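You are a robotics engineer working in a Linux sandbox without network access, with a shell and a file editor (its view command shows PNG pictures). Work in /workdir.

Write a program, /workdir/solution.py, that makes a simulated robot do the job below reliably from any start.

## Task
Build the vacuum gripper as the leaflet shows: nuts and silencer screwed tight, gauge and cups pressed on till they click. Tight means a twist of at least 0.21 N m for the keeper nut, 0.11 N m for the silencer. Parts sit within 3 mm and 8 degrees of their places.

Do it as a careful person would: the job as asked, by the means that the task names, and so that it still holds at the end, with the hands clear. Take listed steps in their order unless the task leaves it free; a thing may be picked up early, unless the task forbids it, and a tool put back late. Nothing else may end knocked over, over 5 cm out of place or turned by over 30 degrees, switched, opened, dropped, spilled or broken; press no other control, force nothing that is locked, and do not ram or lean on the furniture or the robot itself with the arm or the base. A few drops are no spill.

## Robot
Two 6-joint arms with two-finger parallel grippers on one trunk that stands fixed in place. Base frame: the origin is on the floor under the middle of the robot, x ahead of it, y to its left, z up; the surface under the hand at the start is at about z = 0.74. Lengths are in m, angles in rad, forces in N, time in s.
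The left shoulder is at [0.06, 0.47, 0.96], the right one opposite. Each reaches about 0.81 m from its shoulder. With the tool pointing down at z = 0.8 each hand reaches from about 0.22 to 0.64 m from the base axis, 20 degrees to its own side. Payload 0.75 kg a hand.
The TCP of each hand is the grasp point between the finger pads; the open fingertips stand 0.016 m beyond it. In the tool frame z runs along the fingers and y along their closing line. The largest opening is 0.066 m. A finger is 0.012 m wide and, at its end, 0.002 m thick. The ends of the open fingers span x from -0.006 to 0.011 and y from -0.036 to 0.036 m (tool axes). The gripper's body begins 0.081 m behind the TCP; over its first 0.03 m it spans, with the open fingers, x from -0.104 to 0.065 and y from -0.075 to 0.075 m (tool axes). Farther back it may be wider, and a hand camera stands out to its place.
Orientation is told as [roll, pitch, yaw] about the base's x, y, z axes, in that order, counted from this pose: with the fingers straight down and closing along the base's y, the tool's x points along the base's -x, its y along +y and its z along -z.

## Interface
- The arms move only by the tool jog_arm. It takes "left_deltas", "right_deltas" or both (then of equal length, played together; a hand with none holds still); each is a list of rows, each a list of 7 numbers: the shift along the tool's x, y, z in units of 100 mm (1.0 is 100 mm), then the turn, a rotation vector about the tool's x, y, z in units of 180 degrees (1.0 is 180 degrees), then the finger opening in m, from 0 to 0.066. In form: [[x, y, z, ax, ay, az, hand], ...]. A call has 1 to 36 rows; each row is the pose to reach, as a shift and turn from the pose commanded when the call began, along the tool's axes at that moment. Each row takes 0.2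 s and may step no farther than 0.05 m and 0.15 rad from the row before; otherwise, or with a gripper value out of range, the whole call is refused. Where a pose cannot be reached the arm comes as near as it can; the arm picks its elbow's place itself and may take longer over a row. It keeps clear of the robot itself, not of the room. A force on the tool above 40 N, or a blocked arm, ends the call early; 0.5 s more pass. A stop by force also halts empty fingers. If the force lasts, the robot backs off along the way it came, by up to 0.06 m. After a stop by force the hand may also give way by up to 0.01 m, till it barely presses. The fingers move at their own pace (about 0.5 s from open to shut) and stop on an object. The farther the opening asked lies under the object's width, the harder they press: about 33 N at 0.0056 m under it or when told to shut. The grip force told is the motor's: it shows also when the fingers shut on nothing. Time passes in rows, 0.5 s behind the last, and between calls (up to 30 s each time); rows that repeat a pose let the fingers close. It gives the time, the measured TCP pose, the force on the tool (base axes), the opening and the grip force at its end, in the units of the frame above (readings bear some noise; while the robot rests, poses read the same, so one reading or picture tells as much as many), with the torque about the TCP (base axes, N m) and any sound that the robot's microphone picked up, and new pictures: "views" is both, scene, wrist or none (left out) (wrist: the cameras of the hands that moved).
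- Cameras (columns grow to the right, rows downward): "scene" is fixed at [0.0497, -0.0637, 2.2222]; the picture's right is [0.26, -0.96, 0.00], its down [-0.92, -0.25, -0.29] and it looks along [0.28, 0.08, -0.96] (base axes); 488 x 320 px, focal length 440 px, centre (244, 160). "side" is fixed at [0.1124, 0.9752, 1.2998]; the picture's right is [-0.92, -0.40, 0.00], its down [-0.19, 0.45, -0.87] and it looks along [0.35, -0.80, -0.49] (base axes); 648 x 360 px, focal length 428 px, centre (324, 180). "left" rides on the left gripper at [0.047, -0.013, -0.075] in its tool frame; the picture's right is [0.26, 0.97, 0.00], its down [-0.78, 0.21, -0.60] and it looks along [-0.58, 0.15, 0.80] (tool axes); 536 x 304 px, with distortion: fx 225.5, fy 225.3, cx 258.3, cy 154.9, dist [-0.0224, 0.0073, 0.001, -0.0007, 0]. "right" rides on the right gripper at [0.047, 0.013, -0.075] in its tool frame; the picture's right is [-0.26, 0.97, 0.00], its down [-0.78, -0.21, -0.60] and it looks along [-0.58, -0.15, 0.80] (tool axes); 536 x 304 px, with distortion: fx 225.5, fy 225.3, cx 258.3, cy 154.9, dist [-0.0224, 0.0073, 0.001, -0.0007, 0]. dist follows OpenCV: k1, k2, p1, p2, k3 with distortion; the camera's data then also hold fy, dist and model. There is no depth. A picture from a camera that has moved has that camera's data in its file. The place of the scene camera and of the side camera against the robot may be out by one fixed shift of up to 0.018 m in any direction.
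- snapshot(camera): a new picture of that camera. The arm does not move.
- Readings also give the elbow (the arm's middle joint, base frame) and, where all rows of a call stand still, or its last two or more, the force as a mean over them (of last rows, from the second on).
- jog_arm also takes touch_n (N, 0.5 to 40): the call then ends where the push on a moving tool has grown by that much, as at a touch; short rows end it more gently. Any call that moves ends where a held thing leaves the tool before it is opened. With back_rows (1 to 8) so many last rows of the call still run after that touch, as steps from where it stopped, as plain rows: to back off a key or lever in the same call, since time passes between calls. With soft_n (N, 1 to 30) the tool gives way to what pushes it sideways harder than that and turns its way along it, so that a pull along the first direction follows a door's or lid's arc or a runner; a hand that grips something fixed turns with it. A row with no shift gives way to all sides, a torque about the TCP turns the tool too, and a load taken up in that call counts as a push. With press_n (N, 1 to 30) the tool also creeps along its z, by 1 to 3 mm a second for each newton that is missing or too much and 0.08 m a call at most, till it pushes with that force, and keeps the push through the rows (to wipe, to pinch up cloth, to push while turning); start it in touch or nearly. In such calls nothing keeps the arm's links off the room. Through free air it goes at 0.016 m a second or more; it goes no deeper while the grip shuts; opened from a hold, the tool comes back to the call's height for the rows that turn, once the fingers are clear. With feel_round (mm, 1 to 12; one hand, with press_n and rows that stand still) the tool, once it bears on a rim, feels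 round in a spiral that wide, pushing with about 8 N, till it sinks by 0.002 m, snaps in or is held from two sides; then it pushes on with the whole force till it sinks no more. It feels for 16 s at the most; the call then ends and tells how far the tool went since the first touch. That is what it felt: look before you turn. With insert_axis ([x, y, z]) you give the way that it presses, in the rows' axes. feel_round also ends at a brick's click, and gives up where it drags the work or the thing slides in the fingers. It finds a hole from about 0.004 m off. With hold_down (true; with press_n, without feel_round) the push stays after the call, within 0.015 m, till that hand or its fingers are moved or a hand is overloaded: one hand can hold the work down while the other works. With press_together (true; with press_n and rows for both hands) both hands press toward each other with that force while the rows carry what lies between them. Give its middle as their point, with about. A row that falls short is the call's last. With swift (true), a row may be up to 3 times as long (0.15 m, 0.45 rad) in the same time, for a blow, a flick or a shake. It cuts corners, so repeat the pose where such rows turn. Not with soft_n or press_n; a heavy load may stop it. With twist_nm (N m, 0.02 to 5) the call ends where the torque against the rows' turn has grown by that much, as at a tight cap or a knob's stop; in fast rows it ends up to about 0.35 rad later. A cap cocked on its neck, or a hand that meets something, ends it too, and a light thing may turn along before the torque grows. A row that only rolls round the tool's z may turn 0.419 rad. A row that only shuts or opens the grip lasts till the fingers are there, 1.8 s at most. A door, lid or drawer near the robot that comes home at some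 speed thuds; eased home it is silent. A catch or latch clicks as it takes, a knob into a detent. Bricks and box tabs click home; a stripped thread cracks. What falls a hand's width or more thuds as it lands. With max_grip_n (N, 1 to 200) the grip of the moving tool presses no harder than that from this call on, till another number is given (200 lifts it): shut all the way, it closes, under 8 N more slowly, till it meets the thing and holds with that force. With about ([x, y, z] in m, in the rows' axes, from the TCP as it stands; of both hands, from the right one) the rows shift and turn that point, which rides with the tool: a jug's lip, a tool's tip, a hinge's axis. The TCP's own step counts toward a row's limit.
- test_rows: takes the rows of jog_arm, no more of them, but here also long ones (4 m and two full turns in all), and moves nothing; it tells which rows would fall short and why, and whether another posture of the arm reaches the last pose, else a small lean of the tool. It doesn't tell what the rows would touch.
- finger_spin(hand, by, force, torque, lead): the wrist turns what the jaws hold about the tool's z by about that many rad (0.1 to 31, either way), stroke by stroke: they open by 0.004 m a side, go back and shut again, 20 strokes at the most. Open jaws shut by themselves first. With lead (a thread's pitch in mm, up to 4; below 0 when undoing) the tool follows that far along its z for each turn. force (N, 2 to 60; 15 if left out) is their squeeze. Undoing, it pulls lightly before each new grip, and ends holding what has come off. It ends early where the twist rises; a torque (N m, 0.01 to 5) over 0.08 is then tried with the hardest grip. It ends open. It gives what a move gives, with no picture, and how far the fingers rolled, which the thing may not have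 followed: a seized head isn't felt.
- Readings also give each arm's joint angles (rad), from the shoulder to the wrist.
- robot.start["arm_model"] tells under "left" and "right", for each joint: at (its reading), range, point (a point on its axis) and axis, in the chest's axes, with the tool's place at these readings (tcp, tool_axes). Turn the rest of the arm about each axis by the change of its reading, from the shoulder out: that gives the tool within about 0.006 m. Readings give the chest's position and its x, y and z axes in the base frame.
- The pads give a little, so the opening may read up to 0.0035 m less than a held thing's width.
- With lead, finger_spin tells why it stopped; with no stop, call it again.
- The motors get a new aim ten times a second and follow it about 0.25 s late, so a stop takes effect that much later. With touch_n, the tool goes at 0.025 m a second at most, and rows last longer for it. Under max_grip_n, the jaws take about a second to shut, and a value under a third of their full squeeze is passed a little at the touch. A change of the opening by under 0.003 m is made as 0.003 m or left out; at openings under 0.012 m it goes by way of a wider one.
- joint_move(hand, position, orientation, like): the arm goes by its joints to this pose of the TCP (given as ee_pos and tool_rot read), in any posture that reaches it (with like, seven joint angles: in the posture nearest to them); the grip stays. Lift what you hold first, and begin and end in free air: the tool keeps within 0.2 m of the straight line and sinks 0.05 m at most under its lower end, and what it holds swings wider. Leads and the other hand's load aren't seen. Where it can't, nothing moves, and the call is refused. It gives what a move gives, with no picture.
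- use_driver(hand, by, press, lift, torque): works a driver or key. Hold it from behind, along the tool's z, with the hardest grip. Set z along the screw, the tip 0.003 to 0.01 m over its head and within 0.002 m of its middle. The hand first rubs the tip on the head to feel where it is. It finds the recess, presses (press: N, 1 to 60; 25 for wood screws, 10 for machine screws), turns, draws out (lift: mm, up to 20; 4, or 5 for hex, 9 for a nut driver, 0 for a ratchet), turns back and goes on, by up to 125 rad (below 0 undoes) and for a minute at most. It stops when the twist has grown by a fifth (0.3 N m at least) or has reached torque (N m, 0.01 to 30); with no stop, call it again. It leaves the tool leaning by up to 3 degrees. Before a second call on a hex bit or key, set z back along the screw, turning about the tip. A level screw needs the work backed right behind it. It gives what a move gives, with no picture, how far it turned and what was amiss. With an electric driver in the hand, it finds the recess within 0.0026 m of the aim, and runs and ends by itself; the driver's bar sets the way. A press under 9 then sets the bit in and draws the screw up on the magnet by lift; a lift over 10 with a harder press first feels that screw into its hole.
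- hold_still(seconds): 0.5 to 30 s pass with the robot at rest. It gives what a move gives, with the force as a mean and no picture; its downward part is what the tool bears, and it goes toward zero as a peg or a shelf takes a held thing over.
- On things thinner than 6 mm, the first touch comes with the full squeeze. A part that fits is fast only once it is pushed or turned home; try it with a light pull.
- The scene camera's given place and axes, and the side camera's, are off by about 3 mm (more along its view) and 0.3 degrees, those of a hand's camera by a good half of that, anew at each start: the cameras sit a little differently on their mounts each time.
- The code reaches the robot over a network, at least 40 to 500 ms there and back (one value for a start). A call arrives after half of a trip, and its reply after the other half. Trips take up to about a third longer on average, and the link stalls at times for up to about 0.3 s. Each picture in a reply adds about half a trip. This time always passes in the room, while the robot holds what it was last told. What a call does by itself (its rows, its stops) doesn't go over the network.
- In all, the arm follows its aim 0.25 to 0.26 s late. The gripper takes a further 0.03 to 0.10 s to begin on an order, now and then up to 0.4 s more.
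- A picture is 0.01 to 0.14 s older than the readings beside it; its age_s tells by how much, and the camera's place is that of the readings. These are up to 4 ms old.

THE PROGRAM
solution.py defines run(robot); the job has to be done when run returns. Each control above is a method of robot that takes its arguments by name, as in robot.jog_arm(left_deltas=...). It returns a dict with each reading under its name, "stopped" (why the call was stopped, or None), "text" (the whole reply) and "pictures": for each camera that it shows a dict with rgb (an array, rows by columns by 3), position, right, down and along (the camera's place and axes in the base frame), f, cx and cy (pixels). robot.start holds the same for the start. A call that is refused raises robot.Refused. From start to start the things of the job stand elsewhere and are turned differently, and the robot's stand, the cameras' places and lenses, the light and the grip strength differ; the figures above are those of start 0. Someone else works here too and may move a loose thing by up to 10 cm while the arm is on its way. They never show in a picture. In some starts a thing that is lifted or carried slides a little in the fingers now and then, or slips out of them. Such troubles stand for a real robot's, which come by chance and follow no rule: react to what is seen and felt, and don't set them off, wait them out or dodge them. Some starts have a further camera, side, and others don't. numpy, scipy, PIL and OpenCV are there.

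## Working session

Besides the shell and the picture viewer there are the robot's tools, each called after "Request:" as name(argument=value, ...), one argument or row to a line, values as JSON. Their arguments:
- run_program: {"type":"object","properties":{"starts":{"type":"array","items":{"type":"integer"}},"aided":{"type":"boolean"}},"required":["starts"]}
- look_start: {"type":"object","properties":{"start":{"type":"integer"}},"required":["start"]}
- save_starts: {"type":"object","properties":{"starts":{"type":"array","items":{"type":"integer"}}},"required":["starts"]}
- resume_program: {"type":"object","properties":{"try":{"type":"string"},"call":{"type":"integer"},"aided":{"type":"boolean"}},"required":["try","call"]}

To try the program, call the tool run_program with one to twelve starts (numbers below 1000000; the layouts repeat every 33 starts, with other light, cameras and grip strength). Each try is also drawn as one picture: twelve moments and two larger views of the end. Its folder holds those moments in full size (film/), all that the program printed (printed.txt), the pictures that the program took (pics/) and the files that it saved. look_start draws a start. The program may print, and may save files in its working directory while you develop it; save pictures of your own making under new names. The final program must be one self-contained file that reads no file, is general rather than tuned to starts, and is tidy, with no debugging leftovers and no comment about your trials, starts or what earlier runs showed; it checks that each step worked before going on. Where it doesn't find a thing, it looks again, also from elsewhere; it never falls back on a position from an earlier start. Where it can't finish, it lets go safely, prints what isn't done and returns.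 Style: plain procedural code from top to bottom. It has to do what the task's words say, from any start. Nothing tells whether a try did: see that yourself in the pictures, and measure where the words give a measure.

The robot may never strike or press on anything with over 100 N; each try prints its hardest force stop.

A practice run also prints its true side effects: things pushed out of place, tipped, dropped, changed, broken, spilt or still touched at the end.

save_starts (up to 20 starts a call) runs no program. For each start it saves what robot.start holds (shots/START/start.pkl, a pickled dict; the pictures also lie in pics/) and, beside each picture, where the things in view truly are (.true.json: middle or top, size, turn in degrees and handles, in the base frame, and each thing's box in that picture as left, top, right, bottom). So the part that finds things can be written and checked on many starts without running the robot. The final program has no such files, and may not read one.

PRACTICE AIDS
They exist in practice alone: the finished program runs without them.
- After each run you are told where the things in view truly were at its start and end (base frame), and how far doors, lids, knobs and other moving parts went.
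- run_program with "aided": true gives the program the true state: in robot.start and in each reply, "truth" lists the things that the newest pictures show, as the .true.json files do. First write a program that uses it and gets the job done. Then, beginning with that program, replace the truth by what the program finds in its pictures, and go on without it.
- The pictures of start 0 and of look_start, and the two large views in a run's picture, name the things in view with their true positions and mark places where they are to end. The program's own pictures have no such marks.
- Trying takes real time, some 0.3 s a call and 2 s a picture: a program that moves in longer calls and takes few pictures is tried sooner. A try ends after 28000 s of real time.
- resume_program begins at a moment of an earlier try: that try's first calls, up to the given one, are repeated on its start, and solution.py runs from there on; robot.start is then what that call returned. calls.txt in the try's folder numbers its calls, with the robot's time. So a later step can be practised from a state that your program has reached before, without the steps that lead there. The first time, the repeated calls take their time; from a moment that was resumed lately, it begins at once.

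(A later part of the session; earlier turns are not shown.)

Request:
run_program(
  starts=[178,179,180,181,186,187,188,190,199,202,206,207],
  aided=true,
)

```text
start 178: the program ran to its end; ended at 1607 s after 977 calls; force stops 0; side effects: none; picture: runs/027_start178/film.png
truly, at the start (base frame, m): bronze filter middle [0.619, 0.37, 0.755], turned 76.0 degrees; cup stem middle [0.418, 0.31, 0.765], turned -121.0 degrees; bronze filter middle [0.275, 0.546, 0.755], turned 12.0 degrees; cup stem middle [0.589, 0.024, 0.765], turned 82.0 degrees; bronze filter middle [0.585, 0.235, 0.755], turned -34.0 degrees; cup stem middle [0.395, 0.395, 0.765], turned -138.0 degrees; bronze filter middle [0.446, 0.44, 0.755], turned -65.0 degrees; cup stem middle [0.278, 0.376, 0.765], turned 45.0 degrees; keeper bar middle [0.355, -0.362, 0.745], turned 91.0 degrees; keeper bar middle [0.261, -0.149, 0.745], turned -114.0 degrees; ejector cartridge middle [0.227, 0.38, 0.756], turned -123.0 degrees; bellows cup middle [0.488, -0.184, 0.758], turned -152.0 degrees; bellows cup middle [0.571, -0.415, 0.758], turned 20.0 degrees; bellows cup middle [0.587, -0.169, 0.758], turned -178.0 degrees; bellows cup middle [0.397, -0.199, 0.758], turned -134.0 degrees; keeper nut middle [0.657, -0.25, 0.75], turned -18.0 degrees
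truly, at the end (base frame, m): bronze filter middle [0.395, 0.12, 0.787], turned 18.0 degrees; cup stem middle [0.475, 0.12, 0.811], turned -150.0 degrees; bronze filter middle [0.395, -0.019, 0.787], turned -166.0 degrees; cup stem middle [0.395, -0.019, 0.811], turned 105.0 degrees; bronze filter middle [0.475, -0.02, 0.787], turned -40.0 degrees; cup stem middle [0.474, -0.02, 0.811], turned -58.0 degrees; bronze filter middle [0.475, 0.12, 0.787], turned -99.0 degrees; cup stem middle [0.395, 0.12, 0.811], turned 20.0 degrees; keeper bar middle [0.395, 0.051, 0.795], turned -90.0 degrees; keeper bar middle [0.475, 0.05, 0.795], turned -90.0 degrees; ejector cartridge middle [0.435, -0.067, 0.788], turned -75.0 degrees; bellows cup middle [0.395, 0.12, 0.844], turned 125.0 degrees; bellows cup middle [0.475, 0.12, 0.844], turned 169.0 degrees; bellows cup middle [0.474, -0.02, 0.844], turned -160.0 degrees; bellows cup middle [0.395, -0.019, 0.844], turned -109.0 degrees; keeper nut middle [0.475, 0.05, 0.81], turned 4.0 degrees
Trying again: no cartridge is found that can be taken.
Trying again: no cartridge is found that can be taken.
Trying again: no cartridge is found that can be taken.
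The vacuum gripper is built.
built 19 sim 1607 real 3827 calls 978

start 179: the program ran to its end; ended at 1659 s after 1000 calls; force stops 2, the hardest at 40 N; side effects: none; picture: runs/027_start179/film.png
truly, at the start (base frame, m): bronze filter middle [0.518, 0.453, 0.755], turned -86.0 degrees; cup stem middle [0.672, 0.324, 0.765], turned -46.0 degrees; bronze filter middle [0.667, 0.48, 0.755], turned 38.0 degrees; cup stem middle [0.298, 0.191, 0.765], turned -38.0 degrees; bronze filter middle [0.609, 0.07, 0.755], turned -21.0 degrees; cup stem middle [0.375, 0.419, 0.765], turned -53.0 degrees; bronze filter middle [0.624, 0.11, 0.755], turned -97.0 degrees; cup stem middle [0.477, 0.217, 0.765], turned -15.0 degrees; keeper bar middle [0.572, -0.421, 0.745], turned -13.0 degrees; keeper bar middle [0.298, -0.293, 0.745], turned -96.0 degrees; ejector cartridge middle [0.438, 0.294, 0.756], turned 162.0 degrees; bellows cup middle [0.308, -0.043, 0.758], turned -32.0 degrees; bellows cup middle [0.414, -0.297, 0.758], turned -127.0 degrees; bellows cup middle [0.475, -0.207, 0.758], turned 149.0 degrees; bellows cup middle [0.549, -0.241, 0.758], turned 89.0 degrees; keeper nut middle [0.665, -0.282, 0.75], turned -131.0 degrees
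truly, at the end (base frame, m): bronze filter middle [0.525, -0.07, 0.787], turned -3.0 degrees; cup stem middle [0.524, 0.07, 0.811], turned -73.0 degrees; bronze filter middle [0.525, 0.07, 0.787], turned -3.0 degrees; cup stem middle [0.525, -0.07, 0.811], turned -35.0 degrees; bronze filter middle [0.445, -0.071, 0.787], turned -19.0 degrees; cup stem middle [0.445, -0.07, 0.811], turned 22.0 degrees; bronze filter middle [0.445, 0.07, 0.787], turned 174.0 degrees; cup stem middle [0.444, 0.07, 0.811], turned -10.0 degrees; keeper bar middle [0.525, 0.0, 0.795], turned 90.0 degrees; keeper bar middle [0.445, 0.0, 0.795], turned 90.0 degrees; ejector cartridge middle [0.485, -0.119, 0.788], turned -87.0 degrees; bellows cup middle [0.524, 0.07, 0.844], turned 12.0 degrees; bellows cup middle [0.444, 0.07, 0.844], turned 132.0 degrees; bellows cup middle [0.445, -0.07, 0.844], turned 119.0 degrees; bellows cup middle [0.525, -0.07, 0.844], turned 126.0 degrees; keeper nut middle [0.445, 0.0, 0.81], turned -87.0 degrees
Trying again: the fingers did not close on the gauge.
The vacuum gripper is built.
built 19 sim 1659 real 4163 calls 1001

start 180: the program ran to its end; ended at 1578 s after 936 calls; force stops 0; side effects: none; picture: runs/027_start180/film.png
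truly, at the start (base frame, m): bronze filter middle [0.618, 0.211, 0.755], turned 172.0 degrees; cup stem middle [0.359, 0.059, 0.765], turned 80.0 degrees; bronze filter middle [0.34, 0.232, 0.755], turned -69.0 degrees; cup stem middle [0.357, 0.117, 0.765], turned -145.0 degrees; bronze filter middle [0.474, 0.472, 0.755], turned 80.0 degrees; cup stem middle [0.376, 0.358, 0.765], turned 12.0 degrees; bronze filter middle [0.605, 0.126, 0.755], turned 157.0 degrees; cup stem middle [0.601, -0.048, 0.765], turned -7.0 degrees; keeper bar middle [0.406, -0.322, 0.745], turned -81.0 degrees; keeper bar middle [0.299, -0.181, 0.745], turned -91.0 degrees; ejector cartridge middle [0.325, 0.172, 0.756], turned -126.0 degrees; bellows cup middle [0.549, -0.431, 0.758], turned -9.0 degrees; bellows cup middle [0.533, -0.241, 0.758], turned 170.0 degrees; bellows cup middle [0.291, -0.04, 0.758], turned -40.0 degrees; bellows cup middle [0.645, -0.21, 0.758], turned 20.0 degrees; keeper nut middle [0.552, -0.328, 0.75], turned -30.0 degrees
truly, at the end (base frame, m): bronze filter middle [0.525, 0.07, 0.787], turned 147.0 degrees; cup stem middle [0.524, 0.07, 0.811], turned 124.0 degrees; bronze filter middle [0.444, 0.07, 0.787], turned -77.0 degrees; cup stem middle [0.444, 0.07, 0.811], turned -171.0 degrees; bronze filter middle [0.525, -0.071, 0.787], turned -104.0 degrees; cup stem middle [0.444, -0.07, 0.811], turned 109.0 degrees; bronze filter middle [0.444, -0.07, 0.787], turned 114.0 degrees; cup stem middle [0.524, -0.07, 0.811], turned 93.0 degrees; keeper bar middle [0.524, 0.0, 0.795], turned 90.0 degrees; keeper bar middle [0.444, 0.0, 0.795], turned 90.0 degrees; ejector cartridge middle [0.485, -0.118, 0.788], turned -54.0 degrees; bellows cup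 middle [0.444, -0.07, 0.844], turned 32.0 degrees; bellows cup middle [0.444, 0.07, 0.844], turned 109.0 degrees; bellows cup middle [0.524, 0.07, 0.844], turned -8.0 degrees; bellows cup middle [0.524, -0.07, 0.844], turned 37.0 degrees; keeper nut middle [0.445, 0.0, 0.81], turned -12.0 degrees
The vacuum gripper is built.
built 19 sim 1578 real 3947 calls 937

start 181: the program ran to its end; ended at 2110 s after 1131 calls; force stops 1, the hardest at 40 N; side effects: none; picture: runs/027_start181/film.png
truly, at the start (base frame, m): bronze filter middle [0.613, 0.261, 0.755], turned 101.0 degrees; cup stem middle [0.298, 0.379, 0.765], turned 60.0 degrees; bronze filter middle [0.499, 0.278, 0.755], turned 109.0 degrees; cup stem middle [0.417, 0.57, 0.765], turned -162.0 degrees; bronze filter middle [0.636, 0.295, 0.755], turned -33.0 degrees; cup stem middle [0.336, 0.175, 0.765], turned 6.0 degrees; bronze filter middle [0.438, 0.372, 0.755], turned -100.0 degrees; cup stem middle [0.373, 0.07, 0.765], turned 84.0 degrees; keeper bar middle [0.414, -0.24, 0.745], turned 82.0 degrees; keeper bar middle [0.319, -0.241, 0.745], turned -102.0 degrees; ejector cartridge middle [0.408, 0.315, 0.756], turned -152.0 degrees; bellows cup middle [0.732, -0.37, 0.758], turned 13.0 degrees; bellows cup middle [0.5, -0.259, 0.758], turned -109.0 degrees; bellows cup middle [0.325, -0.045, 0.758], turned -154.0 degrees; bellows cup middle [0.567, -0.17, 0.758], turned 91.0 degrees; keeper nut middle [0.569, -0.284, 0.75], turned 11.0 degrees
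truly, at the end (base frame, m): bronze filter middle [0.525, 0.03, 0.787], turned 32.0 degrees; cup stem middle [0.446, 0.03, 0.811], turned 140.0 degrees; bronze filter middle [0.445, 0.03, 0.787], turned 153.0 degrees; cup stem middle [0.445, 0.17, 0.811], turned 155.0 degrees; bronze filter middle [0.445, 0.17, 0.787], turned -86.0 degrees; cup stem middle [0.524, 0.171, 0.811], turned 24.0 degrees; bronze filter middle [0.525, 0.17, 0.787], turned -129.0 degrees; cup stem middle [0.525, 0.03, 0.811], turned 44.0 degrees; keeper bar middle [0.446, 0.1, 0.795], turned -90.0 degrees; keeper bar middle [0.524, 0.101, 0.795], turned -90.0 degrees; ejector cartridge middle [0.485, -0.018, 0.788], turned -132.0 degrees; bellows cup middle [0.525, 0.03, 0.844], turned 53.0 degrees; bellows cup middle [0.445, 0.17, 0.844], turned -52.0 degrees; bellows cup middle [0.524, 0.171, 0.844], turned -119.0 degrees; bellows cup middle [0.446, 0.03, 0.844], turned 133.0 degrees; keeper nut middle [0.525, 0.1, 0.81], turned 99.0 degrees
Trying again: the cartridge is not as it was seen.
Trying again: the nut slipped.
Trying again: the nut is not as it was seen.
Trying again: the nut is not as it was seen.
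Trying again: no nut is found that can be taken.
Trying again: no nut is found that can be taken.
Trying again: the nut slipped.
Trying again: the fingers did not close on the gauge.
The vacuum gripper is built.
built 19 sim 2110 real 4630 calls 1132

start 186: the program ran to its end; ended at 2129 s after 1195 calls; force stops 0; side effects: none; picture: runs/027_start186/film.png
truly, at the start (base frame, m): bronze filter middle [0.324, 0.406, 0.755], turned -5.0 degrees; cup stem middle [0.399, 0.523, 0.765], turned 166.0 degrees; bronze filter middle [0.347, 0.347, 0.755], turned 147.0 degrees; cup stem middle [0.266, 0.197, 0.765], turned 65.0 degrees; bronze filter middle [0.554, 0.072, 0.755], turned 109.0 degrees; cup stem middle [0.574, 0.491, 0.765], turned 107.0 degrees; bronze filter middle [0.389, 0.472, 0.755], turned -137.0 degrees; cup stem middle [0.453, 0.319, 0.765], turned -37.0 degrees; keeper bar middle [0.355, -0.288, 0.745], turned -93.0 degrees; keeper bar middle [0.267, -0.176, 0.745], turned -80.0 degrees; ejector cartridge middle [0.406, 0.579, 0.756], turned -159.0 degrees; bellows cup middle [0.501, -0.249, 0.758], turned 158.0 degrees; bellows cup middle [0.545, -0.034, 0.758], turned 27.0 degrees; bellows cup middle [0.447, -0.326, 0.758], turned 77.0 degrees; bellows cup middle [0.621, -0.237, 0.758], turned -145.0 degrees; keeper nut middle [0.491, -0.39, 0.75], turned 120.0 degrees
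truly, at the end (base frame, m): bronze filter middle [0.395, 0.12, 0.787], turned -58.0 degrees; cup stem middle [0.396, -0.02, 0.811], turned 0.0 degrees; bronze filter middle [0.475, -0.02, 0.787], turned 2.0 degrees; cup stem middle [0.395, 0.12, 0.811], turned 53.0 degrees; bronze filter middle [0.395, -0.02, 0.787], turned 71.0 degrees; cup stem middle [0.475, 0.12, 0.811], turned 74.0 degrees; bronze filter middle [0.475, 0.12, 0.787], turned 178.0 degrees; cup stem middle [0.475, -0.02, 0.811], turned -164.0 degrees; keeper bar middle [0.475, 0.05, 0.795], turned 90.0 degrees; keeper bar middle [0.396, 0.05, 0.795], turned -90.0 degrees; ejector cartridge middle [0.435, -0.068, 0.788], turned -112.0 degrees; bellows cup middle [0.501, -0.249, 0.758], turned 158.0 degrees; bellows cup middle [0.6, -0.357, 0.758], turned 7.0 degrees; bellows cup middle [0.447, -0.326, 0.758], turned 77.0 degrees; bellows cup middle [0.621, -0.237, 0.758], turned -145.0 degrees; keeper nut middle [0.279, 0.103, 0.75], turned -84.0 degrees
Trying again: the nut slipped.
Trying again: the nut is held up over its place.
Trying again: the nut is held up over its place.
Trying again: the nut is held up over its place.
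Trying again: the nut is held up over its place.
Trying again: the nut is held up over its place.
Trying again: the nut is held up over its place.
Trying again: the nut is held up over its place.
Trying again: the nut is held up over its place.
Trying again: the nut is held up over its place.
Trying again: the nut is held up over its place.
Trying again: the nut is held up over its place.
Trying again: the nut is held up over its place.
Trying again: the nut is held up over its place.
Trying again: the nut is held up over its place.
Trying again: the nut is held up over its place.
Trying again: the nut is held up over its place.
Trying again: the nut is held up over its place.
Trying again: the nut is held up over its place.
Trying again: the nut is held up over its place.
Trying again: the nut is held up over its place.
Trying again: the nut is held up over its place.
Trying again: the nut is held up over its place.
Trying again: the nut is held up over its place.
Not fitted: nut, nut, gauge, silencer, cup, cup, cup, cup.
built 11 sim 2129 real 4972 calls 1196

start 187: the program ran to its end; ended at 1885 s after 1209 calls; force stops 0; side effects: none; picture: runs/027_start187/film.png
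truly, at the start (base frame, m): bronze filter middle [0.471, 0.329, 0.755], turned 159.0 degrees; cup stem middle [0.407, 0.188, 0.765], turned 46.0 degrees; bronze filter middle [0.628, 0.188, 0.755], turned 108.0 degrees; cup stem middle [0.558, 0.055, 0.765], turned 22.0 degrees; bronze filter middle [0.568, 0.134, 0.755], turned -105.0 degrees; cup stem middle [0.308, -0.062, 0.765], turned -149.0 degrees; bronze filter middle [0.452, 0.285, 0.755], turned -40.0 degrees; cup stem middle [0.584, 0.234, 0.765], turned -4.0 degrees; keeper bar middle [0.34, -0.452, 0.745], turned 60.0 degrees; keeper bar middle [0.298, -0.281, 0.745], turned 34.0 degrees; ejector cartridge middle [0.317, 0.14, 0.756], turned 147.0 degrees; bellows cup middle [0.575, -0.064, 0.758], turned -24.0 degrees; bellows cup middle [0.58, -0.187, 0.758], turned -1.0 degrees; bellows cup middle [0.663, -0.509, 0.758], turned 57.0 degrees; bellows cup middle [0.455, -0.333, 0.758], turned -59.0 degrees; keeper nut middle [0.459, -0.548, 0.75], turned 106.0 degrees
truly, at the end (base frame, m): bronze filter middle [0.395, 0.021, 0.787], turned 97.0 degrees; cup stem middle [0.395, 0.021, 0.811], turned 32.0 degrees; bronze filter middle [0.395, -0.119, 0.787], turned 93.0 degrees; cup stem middle [0.396, -0.119, 0.811], turned 0.0 degrees; bronze filter middle [0.475, 0.021, 0.787], turned -126.0 degrees; cup stem middle [0.476, -0.119, 0.811], turned -135.0 degrees; bronze filter middle [0.475, -0.119, 0.787], turned 149.0 degrees; cup stem middle [0.475, 0.021, 0.811], turned -19.0 degrees; keeper bar middle [0.476, -0.05, 0.795], turned -90.0 degrees; keeper bar middle [0.395, -0.049, 0.795], turned 90.0 degrees; ejector cartridge middle [0.435, -0.168, 0.788], turned 18.0 degrees; bellows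 cup middle [0.563, -0.499, 0.758], turned -156.0 degrees; bellows cup middle [0.58, -0.187, 0.758], turned -1.0 degrees; bellows cup middle [0.663, -0.509, 0.758], turned 57.0 degrees; bellows cup middle [0.455, -0.333, 0.758], turned -59.0 degrees; keeper nut middle [0.475, -0.049, 0.817], turned 143.0 degrees
Trying again: the nut slipped.
Trying again: the plate is not seen.
Trying again: the nut is held up over its place.
Trying again: the nut is held up over its place.
Trying again: the nut is held up over its place.
Trying again: the nut is held up over its place.
Trying again: the nut is held up over its place.
Trying again: the nut is held up over its place.
Trying again: the nut is held up over its place.
Trying again: the nut is held up over its place.
Trying again: the nut is held up over its place.
Trying again: the nut is held up over its place.
Trying again: the nut is held up over its place.
Trying again: the nut is held up over its place.
Trying again: the nut is held up over its place.
Trying again: the nut is held up over its place.
Trying again: the nut is held up over its place.
Trying again: the nut is held up over its place.
Trying again: the nut is held up over its place.
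Trying again: the nut is held up over its place.
Trying again: the nut is held up over its place.
Trying again: the nut is held up over its place.
Trying again: the nut is held up over its place.
Trying again: the nut is held up over its place.
Not fitted: nut, nut, gauge, silencer, cup, cup, cup, cup.
built 11 sim 1885 real 4547 calls 1210

start 188: the program ran to its end; ended at 1463 s after 954 calls; force stops 0; side effects: none; picture: runs/027_start188/film.png
truly, at the start (base frame, m): bronze filter middle [0.51, 0.368, 0.755], turned 94.0 degrees; cup stem middle [0.37, 0.169, 0.765], turned 53.0 degrees; bronze filter middle [0.442, 0.209, 0.755], turned -27.0 degrees; cup stem middle [0.33, 0.086, 0.765], turned -102.0 degrees; bronze filter middle [0.316, 0.161, 0.755], turned -144.0 degrees; cup stem middle [0.511, 0.117, 0.765], turned -75.0 degrees; bronze filter middle [0.305, 0.016, 0.755], turned 164.0 degrees; cup stem middle [0.37, 0.299, 0.765], turned -35.0 degrees; keeper bar middle [0.406, -0.414, 0.745], turned 96.0 degrees; keeper bar middle [0.305, -0.192, 0.745], turned 99.0 degrees; ejector cartridge middle [0.613, -0.157, 0.756], turned -166.0 degrees; bellows cup middle [0.603, -0.494, 0.758], turned 114.0 degrees; bellows cup middle [0.549, -0.376, 0.758], turned -178.0 degrees; bellows cup middle [0.33, -0.554, 0.758], turned -125.0 degrees; bellows cup middle [0.684, -0.379, 0.758], turned 32.0 degrees; keeper nut middle [0.411, -0.286, 0.75], turned 80.0 degrees
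truly, at the end (base frame, m): bronze filter middle [0.445, -0.17, 0.787], turned 22.0 degrees; cup stem middle [0.525, -0.17, 0.811], turned -59.0 degrees; bronze filter middle [0.445, -0.03, 0.787], turned 5.0 degrees; cup stem middle [0.525, -0.03, 0.811], turned -124.0 degrees; bronze filter middle [0.525, -0.17, 0.787], turned 149.0 degrees; cup stem middle [0.445, -0.03, 0.811], turned -110.0 degrees; bronze filter middle [0.525, -0.03, 0.787], turned 102.0 degrees; cup stem middle [0.445, -0.169, 0.811], turned -91.0 degrees; keeper bar middle [0.524, -0.099, 0.795], turned -90.0 degrees; keeper bar middle [0.445, -0.099, 0.795], turned 90.0 degrees; ejector cartridge middle [0.485, -0.218, 0.788], turned -126.0 degrees; bellows cup middle [0.445, -0.03, 0.844], turned 166.0 degrees; bellows cup middle [0.525, -0.17, 0.844], turned -157.0 degrees; bellows cup middle [0.445, -0.169, 0.844], turned -69.0 degrees; bellows cup middle [0.525, -0.03, 0.844], turned 67.0 degrees; keeper nut middle [0.445, -0.1, 0.81], turned 153.0 degrees
The vacuum gripper is built.
built 19 sim 1463 real 3781 calls 955

start 190: the program ran to its end; ended at 1701 s after 969 calls; force stops 0; side effects: none; picture: runs/027_start190/film.png
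truly, at the start (base frame, m): bronze filter middle [0.623, 0.103, 0.755], turned 155.0 degrees; cup stem middle [0.468, 0.213, 0.765], turned 101.0 degrees; bronze filter middle [0.415, 0.197, 0.755], turned -109.0 degrees; cup stem middle [0.508, 0.27, 0.765], turned -69.0 degrees; bronze filter middle [0.664, 0.395, 0.755], turned -58.0 degrees; cup stem middle [0.309, -0.003, 0.765], turned -144.0 degrees; bronze filter middle [0.636, -0.101, 0.755], turned -7.0 degrees; cup stem middle [0.353, 0.395, 0.765], turned -122.0 degrees; keeper bar middle [0.455, -0.374, 0.745], turned -107.0 degrees; keeper bar middle [0.316, -0.335, 0.745], turned -78.0 degrees; ejector cartridge middle [0.278, 0.078, 0.756], turned 107.0 degrees; bellows cup middle [0.764, -0.298, 0.758], turned 130.0 degrees; bellows cup middle [0.557, -0.223, 0.758], turned 75.0 degrees; bellows cup middle [0.471, -0.198, 0.758], turned -59.0 degrees; bellows cup middle [0.285, -0.077, 0.758], turned 174.0 degrees; keeper nut middle [0.632, -0.279, 0.75], turned 108.0 degrees
truly, at the end (base frame, m): bronze filter middle [0.445, -0.071, 0.787], turned 134.0 degrees; cup stem middle [0.445, 0.07, 0.811], turned 86.0 degrees; bronze filter middle [0.445, 0.07, 0.787], turned -83.0 degrees; cup stem middle [0.445, -0.07, 0.811], turned 21.0 degrees; bronze filter middle [0.524, 0.07, 0.787], turned -95.0 degrees; cup stem middle [0.524, 0.07, 0.811], turned -102.0 degrees; bronze filter middle [0.525, -0.07, 0.787], turned 31.0 degrees; cup stem middle [0.525, -0.07, 0.811], turned -44.0 degrees; keeper bar middle [0.525, 0.0, 0.795], turned 90.0 degrees; keeper bar middle [0.445, 0.0, 0.795], turned 90.0 degrees; ejector cartridge middle [0.485, -0.118, 0.788], turned 57.0 degrees; bellows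 cup middle [0.445, -0.07, 0.844], turned 82.0 degrees; bellows cup middle [0.525, -0.07, 0.844], turned 91.0 degrees; bellows cup middle [0.445, 0.07, 0.844], turned -93.0 degrees; bellows cup middle [0.524, 0.07, 0.844], turned -149.0 degrees; keeper nut middle [0.525, 0.0, 0.81], turned 74.0 degrees
The vacuum gripper is built.
built 19 sim 1701 real 4275 calls 970

start 199: the program ran to its end; ended at 1859 s after 1131 calls; force stops 5, the hardest at 45 N; side effects: none; picture: runs/027_start199/film.png
truly, at the start (base frame, m): bronze filter middle [0.319, 0.22, 0.755], turned 148.0 degrees; cup stem middle [0.354, 0.341, 0.765], turned -22.0 degrees; bronze filter middle [0.678, 0.617, 0.755], turned 139.0 degrees; cup stem middle [0.441, 0.469, 0.765], turned -8.0 degrees; bronze filter middle [0.499, 0.524, 0.755], turned -117.0 degrees; cup stem middle [0.733, 0.423, 0.765], turned -91.0 degrees; bronze filter middle [0.27, 0.338, 0.755], turned -120.0 degrees; cup stem middle [0.621, 0.241, 0.765], turned 7.0 degrees; keeper bar middle [0.511, -0.138, 0.745], turned -121.0 degrees; keeper bar middle [0.352, -0.061, 0.745], turned 104.0 degrees; ejector cartridge middle [0.377, 0.527, 0.756], turned -149.0 degrees; bellows cup middle [0.722, -0.254, 0.758], turned 141.0 degrees; bellows cup middle [0.625, -0.294, 0.758], turned 120.0 degrees; bellows cup middle [0.631, -0.153, 0.758], turned -135.0 degrees; bellows cup middle [0.308, 0.122, 0.758], turned -23.0 degrees; keeper nut middle [0.606, -0.022, 0.75], turned -14.0 degrees
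truly, at the end (base frame, m): bronze filter middle [0.445, 0.22, 0.787], turned 160.0 degrees; cup stem middle [0.526, 0.22, 0.811], turned -15.0 degrees; bronze filter middle [0.525, 0.08, 0.787], turned 86.0 degrees; cup stem middle [0.445, 0.22, 0.811], turned -42.0 degrees; bronze filter middle [0.525, 0.22, 0.787], turned -153.0 degrees; cup stem middle [0.446, 0.081, 0.811], turned -23.0 degrees; bronze filter middle [0.445, 0.08, 0.787], turned -133.0 degrees; cup stem middle [0.526, 0.08, 0.811], turned -8.0 degrees; keeper bar middle [0.446, 0.15, 0.795], turned -90.0 degrees; keeper bar middle [0.526, 0.15, 0.795], turned 90.0 degrees; ejector cartridge middle [0.485, 0.032, 0.788], turned 124.0 degrees; bellows cup middle [0.722, -0.254, 0.758], turned 141.0 degrees; bellows cup middle [0.625, -0.294, 0.758], turned 120.0 degrees; bellows cup middle [0.631, -0.153, 0.758], turned -135.0 degrees; bellows cup middle [0.308, 0.122, 0.758], turned -23.0 degrees; keeper nut middle [0.482, 0.377, 0.75], turned 123.0 degrees
Trying again: the nut slipped.
Trying again: the nut is held up over its place.
Trying again: the nut is held up over its place.
Trying again: the left arm met something.
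Trying again: the left arm met something.
Trying again: the left arm met something.
Trying again: the nut is held up over its place.
Trying again: the left arm met something.
Trying again: the nut is held up over its place.
Trying again: the left arm met something.
Trying again: the nut is held up over its place.
Trying again: the nut is held up over its place.
Trying again: the nut is held up over its place.
Trying again: the nut is held up over its place.
Trying again: the nut is held up over its place.
Trying again: the nut is held up over its place.
Trying again: the nut is held up over its place.
Trying again: the nut is held up over its place.
Trying again: the nut is held up over its place.
Trying again: the nut is held up over its place.
Trying again: the nut is held up over its place.
Trying again: the nut is held up over its place.
Not fitted: nut, nut, gauge, silencer, cup, cup, cup, cup.
built 11 sim 1859 real 4453 calls 1132

start 202: the program ran to its end; ended at 1727 s after 1054 calls; force stops 1, the hardest at 40 N; side effects: none; picture: runs/027_start202/film.png
truly, at the start (base frame, m): bronze filter middle [0.374, 0.07, 0.755], turned 49.0 degrees; cup stem middle [0.45, 0.368, 0.765], turned -172.0 degrees; bronze filter middle [0.486, 0.223, 0.755], turned -84.0 degrees; cup stem middle [0.51, 0.449, 0.765], turned -121.0 degrees; bronze filter middle [0.331, 0.186, 0.755], turned 26.0 degrees; cup stem middle [0.609, -0.005, 0.765], turned 114.0 degrees; bronze filter middle [0.282, 0.147, 0.755], turned 94.0 degrees; cup stem middle [0.293, 0.075, 0.765], turned -118.0 degrees; keeper bar middle [0.435, -0.431, 0.745], turned 116.0 degrees; keeper bar middle [0.339, -0.349, 0.745], turned 94.0 degrees; ejector cartridge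 middle [0.413, 0.233, 0.756], turned -60.0 degrees; bellows cup middle [0.494, -0.271, 0.758], turned 166.0 degrees; bellows cup middle [0.667, -0.378, 0.758], turned 129.0 degrees; bellows cup middle [0.603, -0.095, 0.758], turned 57.0 degrees; bellows cup middle [0.304, -0.101, 0.758], turned 1.0 degrees; keeper nut middle [0.587, -0.309, 0.75], turned 5.0 degrees
truly, at the end (base frame, m): bronze filter middle [0.445, -0.07, 0.787], turned 96.0 degrees; cup stem middle [0.445, -0.07, 0.811], turned 27.0 degrees; bronze filter middle [0.525, 0.069, 0.787], turned -117.0 degrees; cup stem middle [0.446, 0.07, 0.811], turned -164.0 degrees; bronze filter middle [0.446, 0.07, 0.787], turned 28.0 degrees; cup stem middle [0.524, -0.07, 0.811], turned -164.0 degrees; bronze filter middle [0.525, -0.07, 0.787], turned 63.0 degrees; cup stem middle [0.525, 0.07, 0.811], turned -52.0 degrees; keeper bar middle [0.525, 0.0, 0.795], turned 90.0 degrees; keeper bar middle [0.445, 0.0, 0.795], turned -90.0 degrees; ejector cartridge middle [0.484, -0.118, 0.788], turned 48.0 degrees; bellows cup middle [0.524, -0.07, 0.844], turned 142.0 degrees; bellows cup middle [0.445, -0.07, 0.844], turned -71.0 degrees; bellows cup middle [0.446, 0.07, 0.844], turned 35.0 degrees; bellows cup middle [0.525, 0.07, 0.844], turned 28.0 degrees; keeper nut middle [0.525, -0.001, 0.81], turned -114.0 degrees
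Trying again: the cup is not as it was seen.
Trying again: the cup is not as it was seen.
The vacuum gripper is built.
built 19 sim 1727 real 4316 calls 1055

start 206: the program ran to its end; ended at 1644 s after 975 calls; force stops 0; side effects: none; picture: runs/027_start206/film.png
truly, at the start (base frame, m): bronze filter middle [0.619, 0.229, 0.755], turned -63.0 degrees; cup stem middle [0.278, 0.322, 0.765], turned 167.0 degrees; bronze filter middle [0.477, 0.378, 0.755], turned 154.0 degrees; cup stem middle [0.361, 0.223, 0.765], turned 49.0 degrees; bronze filter middle [0.281, 0.236, 0.755], turned -125.0 degrees; cup stem middle [0.481, 0.332, 0.765], turned 111.0 degrees; bronze filter middle [0.482, 0.492, 0.755], turned 170.0 degrees; cup stem middle [0.645, 0.527, 0.765], turned -3.0 degrees; keeper bar middle [0.451, -0.182, 0.745], turned 86.0 degrees; keeper bar middle [0.351, -0.228, 0.745], turned -82.0 degrees; ejector cartridge middle [0.623, 0.114, 0.756], turned 82.0 degrees; bellows cup middle [0.532, -0.241, 0.758], turned -150.0 degrees; bellows cup middle [0.599, -0.118, 0.758], turned 166.0 degrees; bellows cup middle [0.68, -0.209, 0.758], turned 168.0 degrees; bellows cup middle [0.322, -0.379, 0.758], turned 153.0 degrees; keeper nut middle [0.606, -0.338, 0.75], turned 36.0 degrees
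truly, at the end (base frame, m): bronze filter middle [0.526, 0.03, 0.787], turned -83.0 degrees; cup stem middle [0.445, 0.029, 0.811], turned -108.0 degrees; bronze filter middle [0.446, 0.03, 0.787], turned 178.0 degrees; cup stem middle [0.445, 0.169, 0.811], turned 21.0 degrees; bronze filter middle [0.445, 0.17, 0.787], turned -117.0 degrees; cup stem middle [0.525, 0.17, 0.811], turned 86.0 degrees; bronze filter middle [0.525, 0.17, 0.787], turned 135.0 degrees; cup stem middle [0.526, 0.03, 0.811], turned -41.0 degrees; keeper bar middle [0.525, 0.1, 0.795], turned 91.0 degrees; keeper bar middle [0.445, 0.099, 0.795], turned -90.0 degrees; ejector cartridge middle [0.486, -0.018, 0.788], turned 76.0 degrees; bellows cup middle [0.525, 0.17, 0.844], turned -86.0 degrees; bellows cup middle [0.445, 0.029, 0.844], turned 175.0 degrees; bellows cup middle [0.526, 0.03, 0.844], turned -167.0 degrees; bellows cup middle [0.445, 0.169, 0.844], turned -142.0 degrees; keeper nut middle [0.445, 0.1, 0.81], turned -44.0 degrees
Trying again: the bar is not as it was seen.
The vacuum gripper is built.
built 19 sim 1644 real 3985 calls 976

start 207: the program ran to its end; ended at 1978 s after 1091 calls; force stops 15, the hardest at 40 N; side effects: none; picture: runs/027_start207/film.png
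truly, at the start (base frame, m): bronze filter middle [0.454, 0.433, 0.755], turned -91.0 degrees; cup stem middle [0.315, 0.277, 0.765], turned 130.0 degrees; bronze filter middle [0.418, 0.591, 0.755], turned 25.0 degrees; cup stem middle [0.32, 0.481, 0.765], turned -94.0 degrees; bronze filter middle [0.64, 0.288, 0.755], turned 156.0 degrees; cup stem middle [0.381, 0.282, 0.765], turned -117.0 degrees; bronze filter middle [0.622, 0.497, 0.755], turned 96.0 degrees; cup stem middle [0.634, 0.653, 0.765], turned 35.0 degrees; keeper bar middle [0.329, -0.12, 0.745], turned -51.0 degrees; keeper bar middle [0.438, -0.263, 0.745], turned -160.0 degrees; ejector cartridge middle [0.303, 0.348, 0.756], turned -13.0 degrees; bellows cup middle [0.345, 0.137, 0.758], turned -65.0 degrees; bellows cup middle [0.611, -0.325, 0.758], turned -72.0 degrees; bellows cup middle [0.539, -0.024, 0.758], turned -93.0 degrees; bellows cup middle [0.528, -0.113, 0.758], turned 140.0 degrees; keeper nut middle [0.648, -0.119, 0.75], turned -137.0 degrees
truly, at the end (base frame, m): bronze filter middle [0.525, 0.269, 0.789], turned -107.0 degrees; cup stem middle [0.525, 0.27, 0.813], turned 131.0 degrees; bronze filter middle [0.445, 0.271, 0.79], turned -21.0 degrees; cup stem middle [0.446, 0.271, 0.814], turned -124.0 degrees; bronze filter middle [0.442, 0.131, 0.794], turned 128.0 degrees; cup stem middle [0.443, 0.131, 0.818], turned -160.0 degrees; bronze filter middle [0.522, 0.129, 0.793], turned 62.0 degrees; cup stem middle [0.523, 0.13, 0.817], turned -19.0 degrees; keeper bar middle [0.524, 0.199, 0.799], turned -91.0 degrees; keeper bar middle [0.444, 0.2, 0.8], turned -91.0 degrees; ejector cartridge middle [0.481, 0.082, 0.796], turned -130.0 degrees; bellows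 cup middle [0.423, 0.494, 0.758], turned -21.0 degrees; bellows cup middle [0.611, -0.325, 0.758], turned -72.0 degrees; bellows cup middle [0.539, -0.024, 0.758], turned -93.0 degrees; bellows cup middle [0.528, -0.113, 0.758], turned 140.0 degrees; keeper nut middle [0.444, 0.202, 0.816], turned 75.0 degrees
Trying again: the fingers did not close on the gauge.
Trying again: the left arm met something.
Trying again: the left arm met something.
Trying again: the left arm met something.
Trying again: the left arm met something.
Trying again: the silencer slipped.
Trying again: no silencer is found that can be taken.
Trying again: no silencer is found that can be taken.
Trying again: no silencer is found that can be taken.
Trying again: the silencer does not go into its place.
Trying again: the left arm met something.
Trying again: the left arm met something.
Trying again: the left arm met something.
Trying again: the left arm met something.
Trying again: the silencer slipped.
Trying again: the plate is not seen.
Trying again: the left arm met something.
Trying again: the left arm met something.
Trying again: the left arm met something.
Trying again: the left arm met something.
Trying again: the left arm met something.
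Trying again: the left arm met something.
Trying again: the silencer slipped.
Not fitted: silencer, cup, cup, cup, cup.
built 14 sim 1978 real 4626 calls 1092
```

```bash
cd /workdir && ls && ls runs | tail -15 && wc -l src/*.py && cat tr.sh
```

```text
__pycache__
blk.py
build.py
bundle.py
cal1.py
cal2.py
cal3.py
cal4.py
cal5.py
cal6.py
cal7.py
col1.py
col2.py
colours.pkl
core.py
dev.py
dev1.py
ds.py
ed.py
ev.py
exp.py
fake.py
geo.py
hooks.py
kin.py
lg.py
mont.py
obs.py
peek.py
pics
pl.py
plates.pkl
plot.py
q.py
rc.py
rep.py
runs
sh.py
shots
smoke.sh
sol_dev.py
solution.py
src
start0
sv.py
tr.sh
up.py
v
vis.py
xlib.py
026_start177
026_start182
026_start185
027_start178
027_start179
027_start180
027_start181
027_start186
027_start187
027_start188
027_start190
027_start199
027_start202
027_start206
027_start207
   180 src/a_base.py
   141 src/b_shapes.py
   210 src/c_edges.py
    99 src/ca_colour.py
   129 src/d_motion.py
    91 src/e_calibrate.py
   402 src/f_plan.py
   216 src/g_survey.py
   165 src/h_handle.py
   235 src/i_fit.py
   151 src/j_job.py
  2019 total
#!/bin/bash
# tr.sh RUN START before after maxlines
grep -B$3 -A$4 "TROUBLE" runs/$1_start$2/notes.txt | grep -v " scene " | sed -e 's/; the commanded pose is now the measured one//g; s/ (the readings are from after the stop)//g; s/stopped in row/row/g; s/the torque grew by the amount asked/TQ/g; s/the force on the tool passed its limit at/F/g' | cut -c1-170 | head -$5
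```

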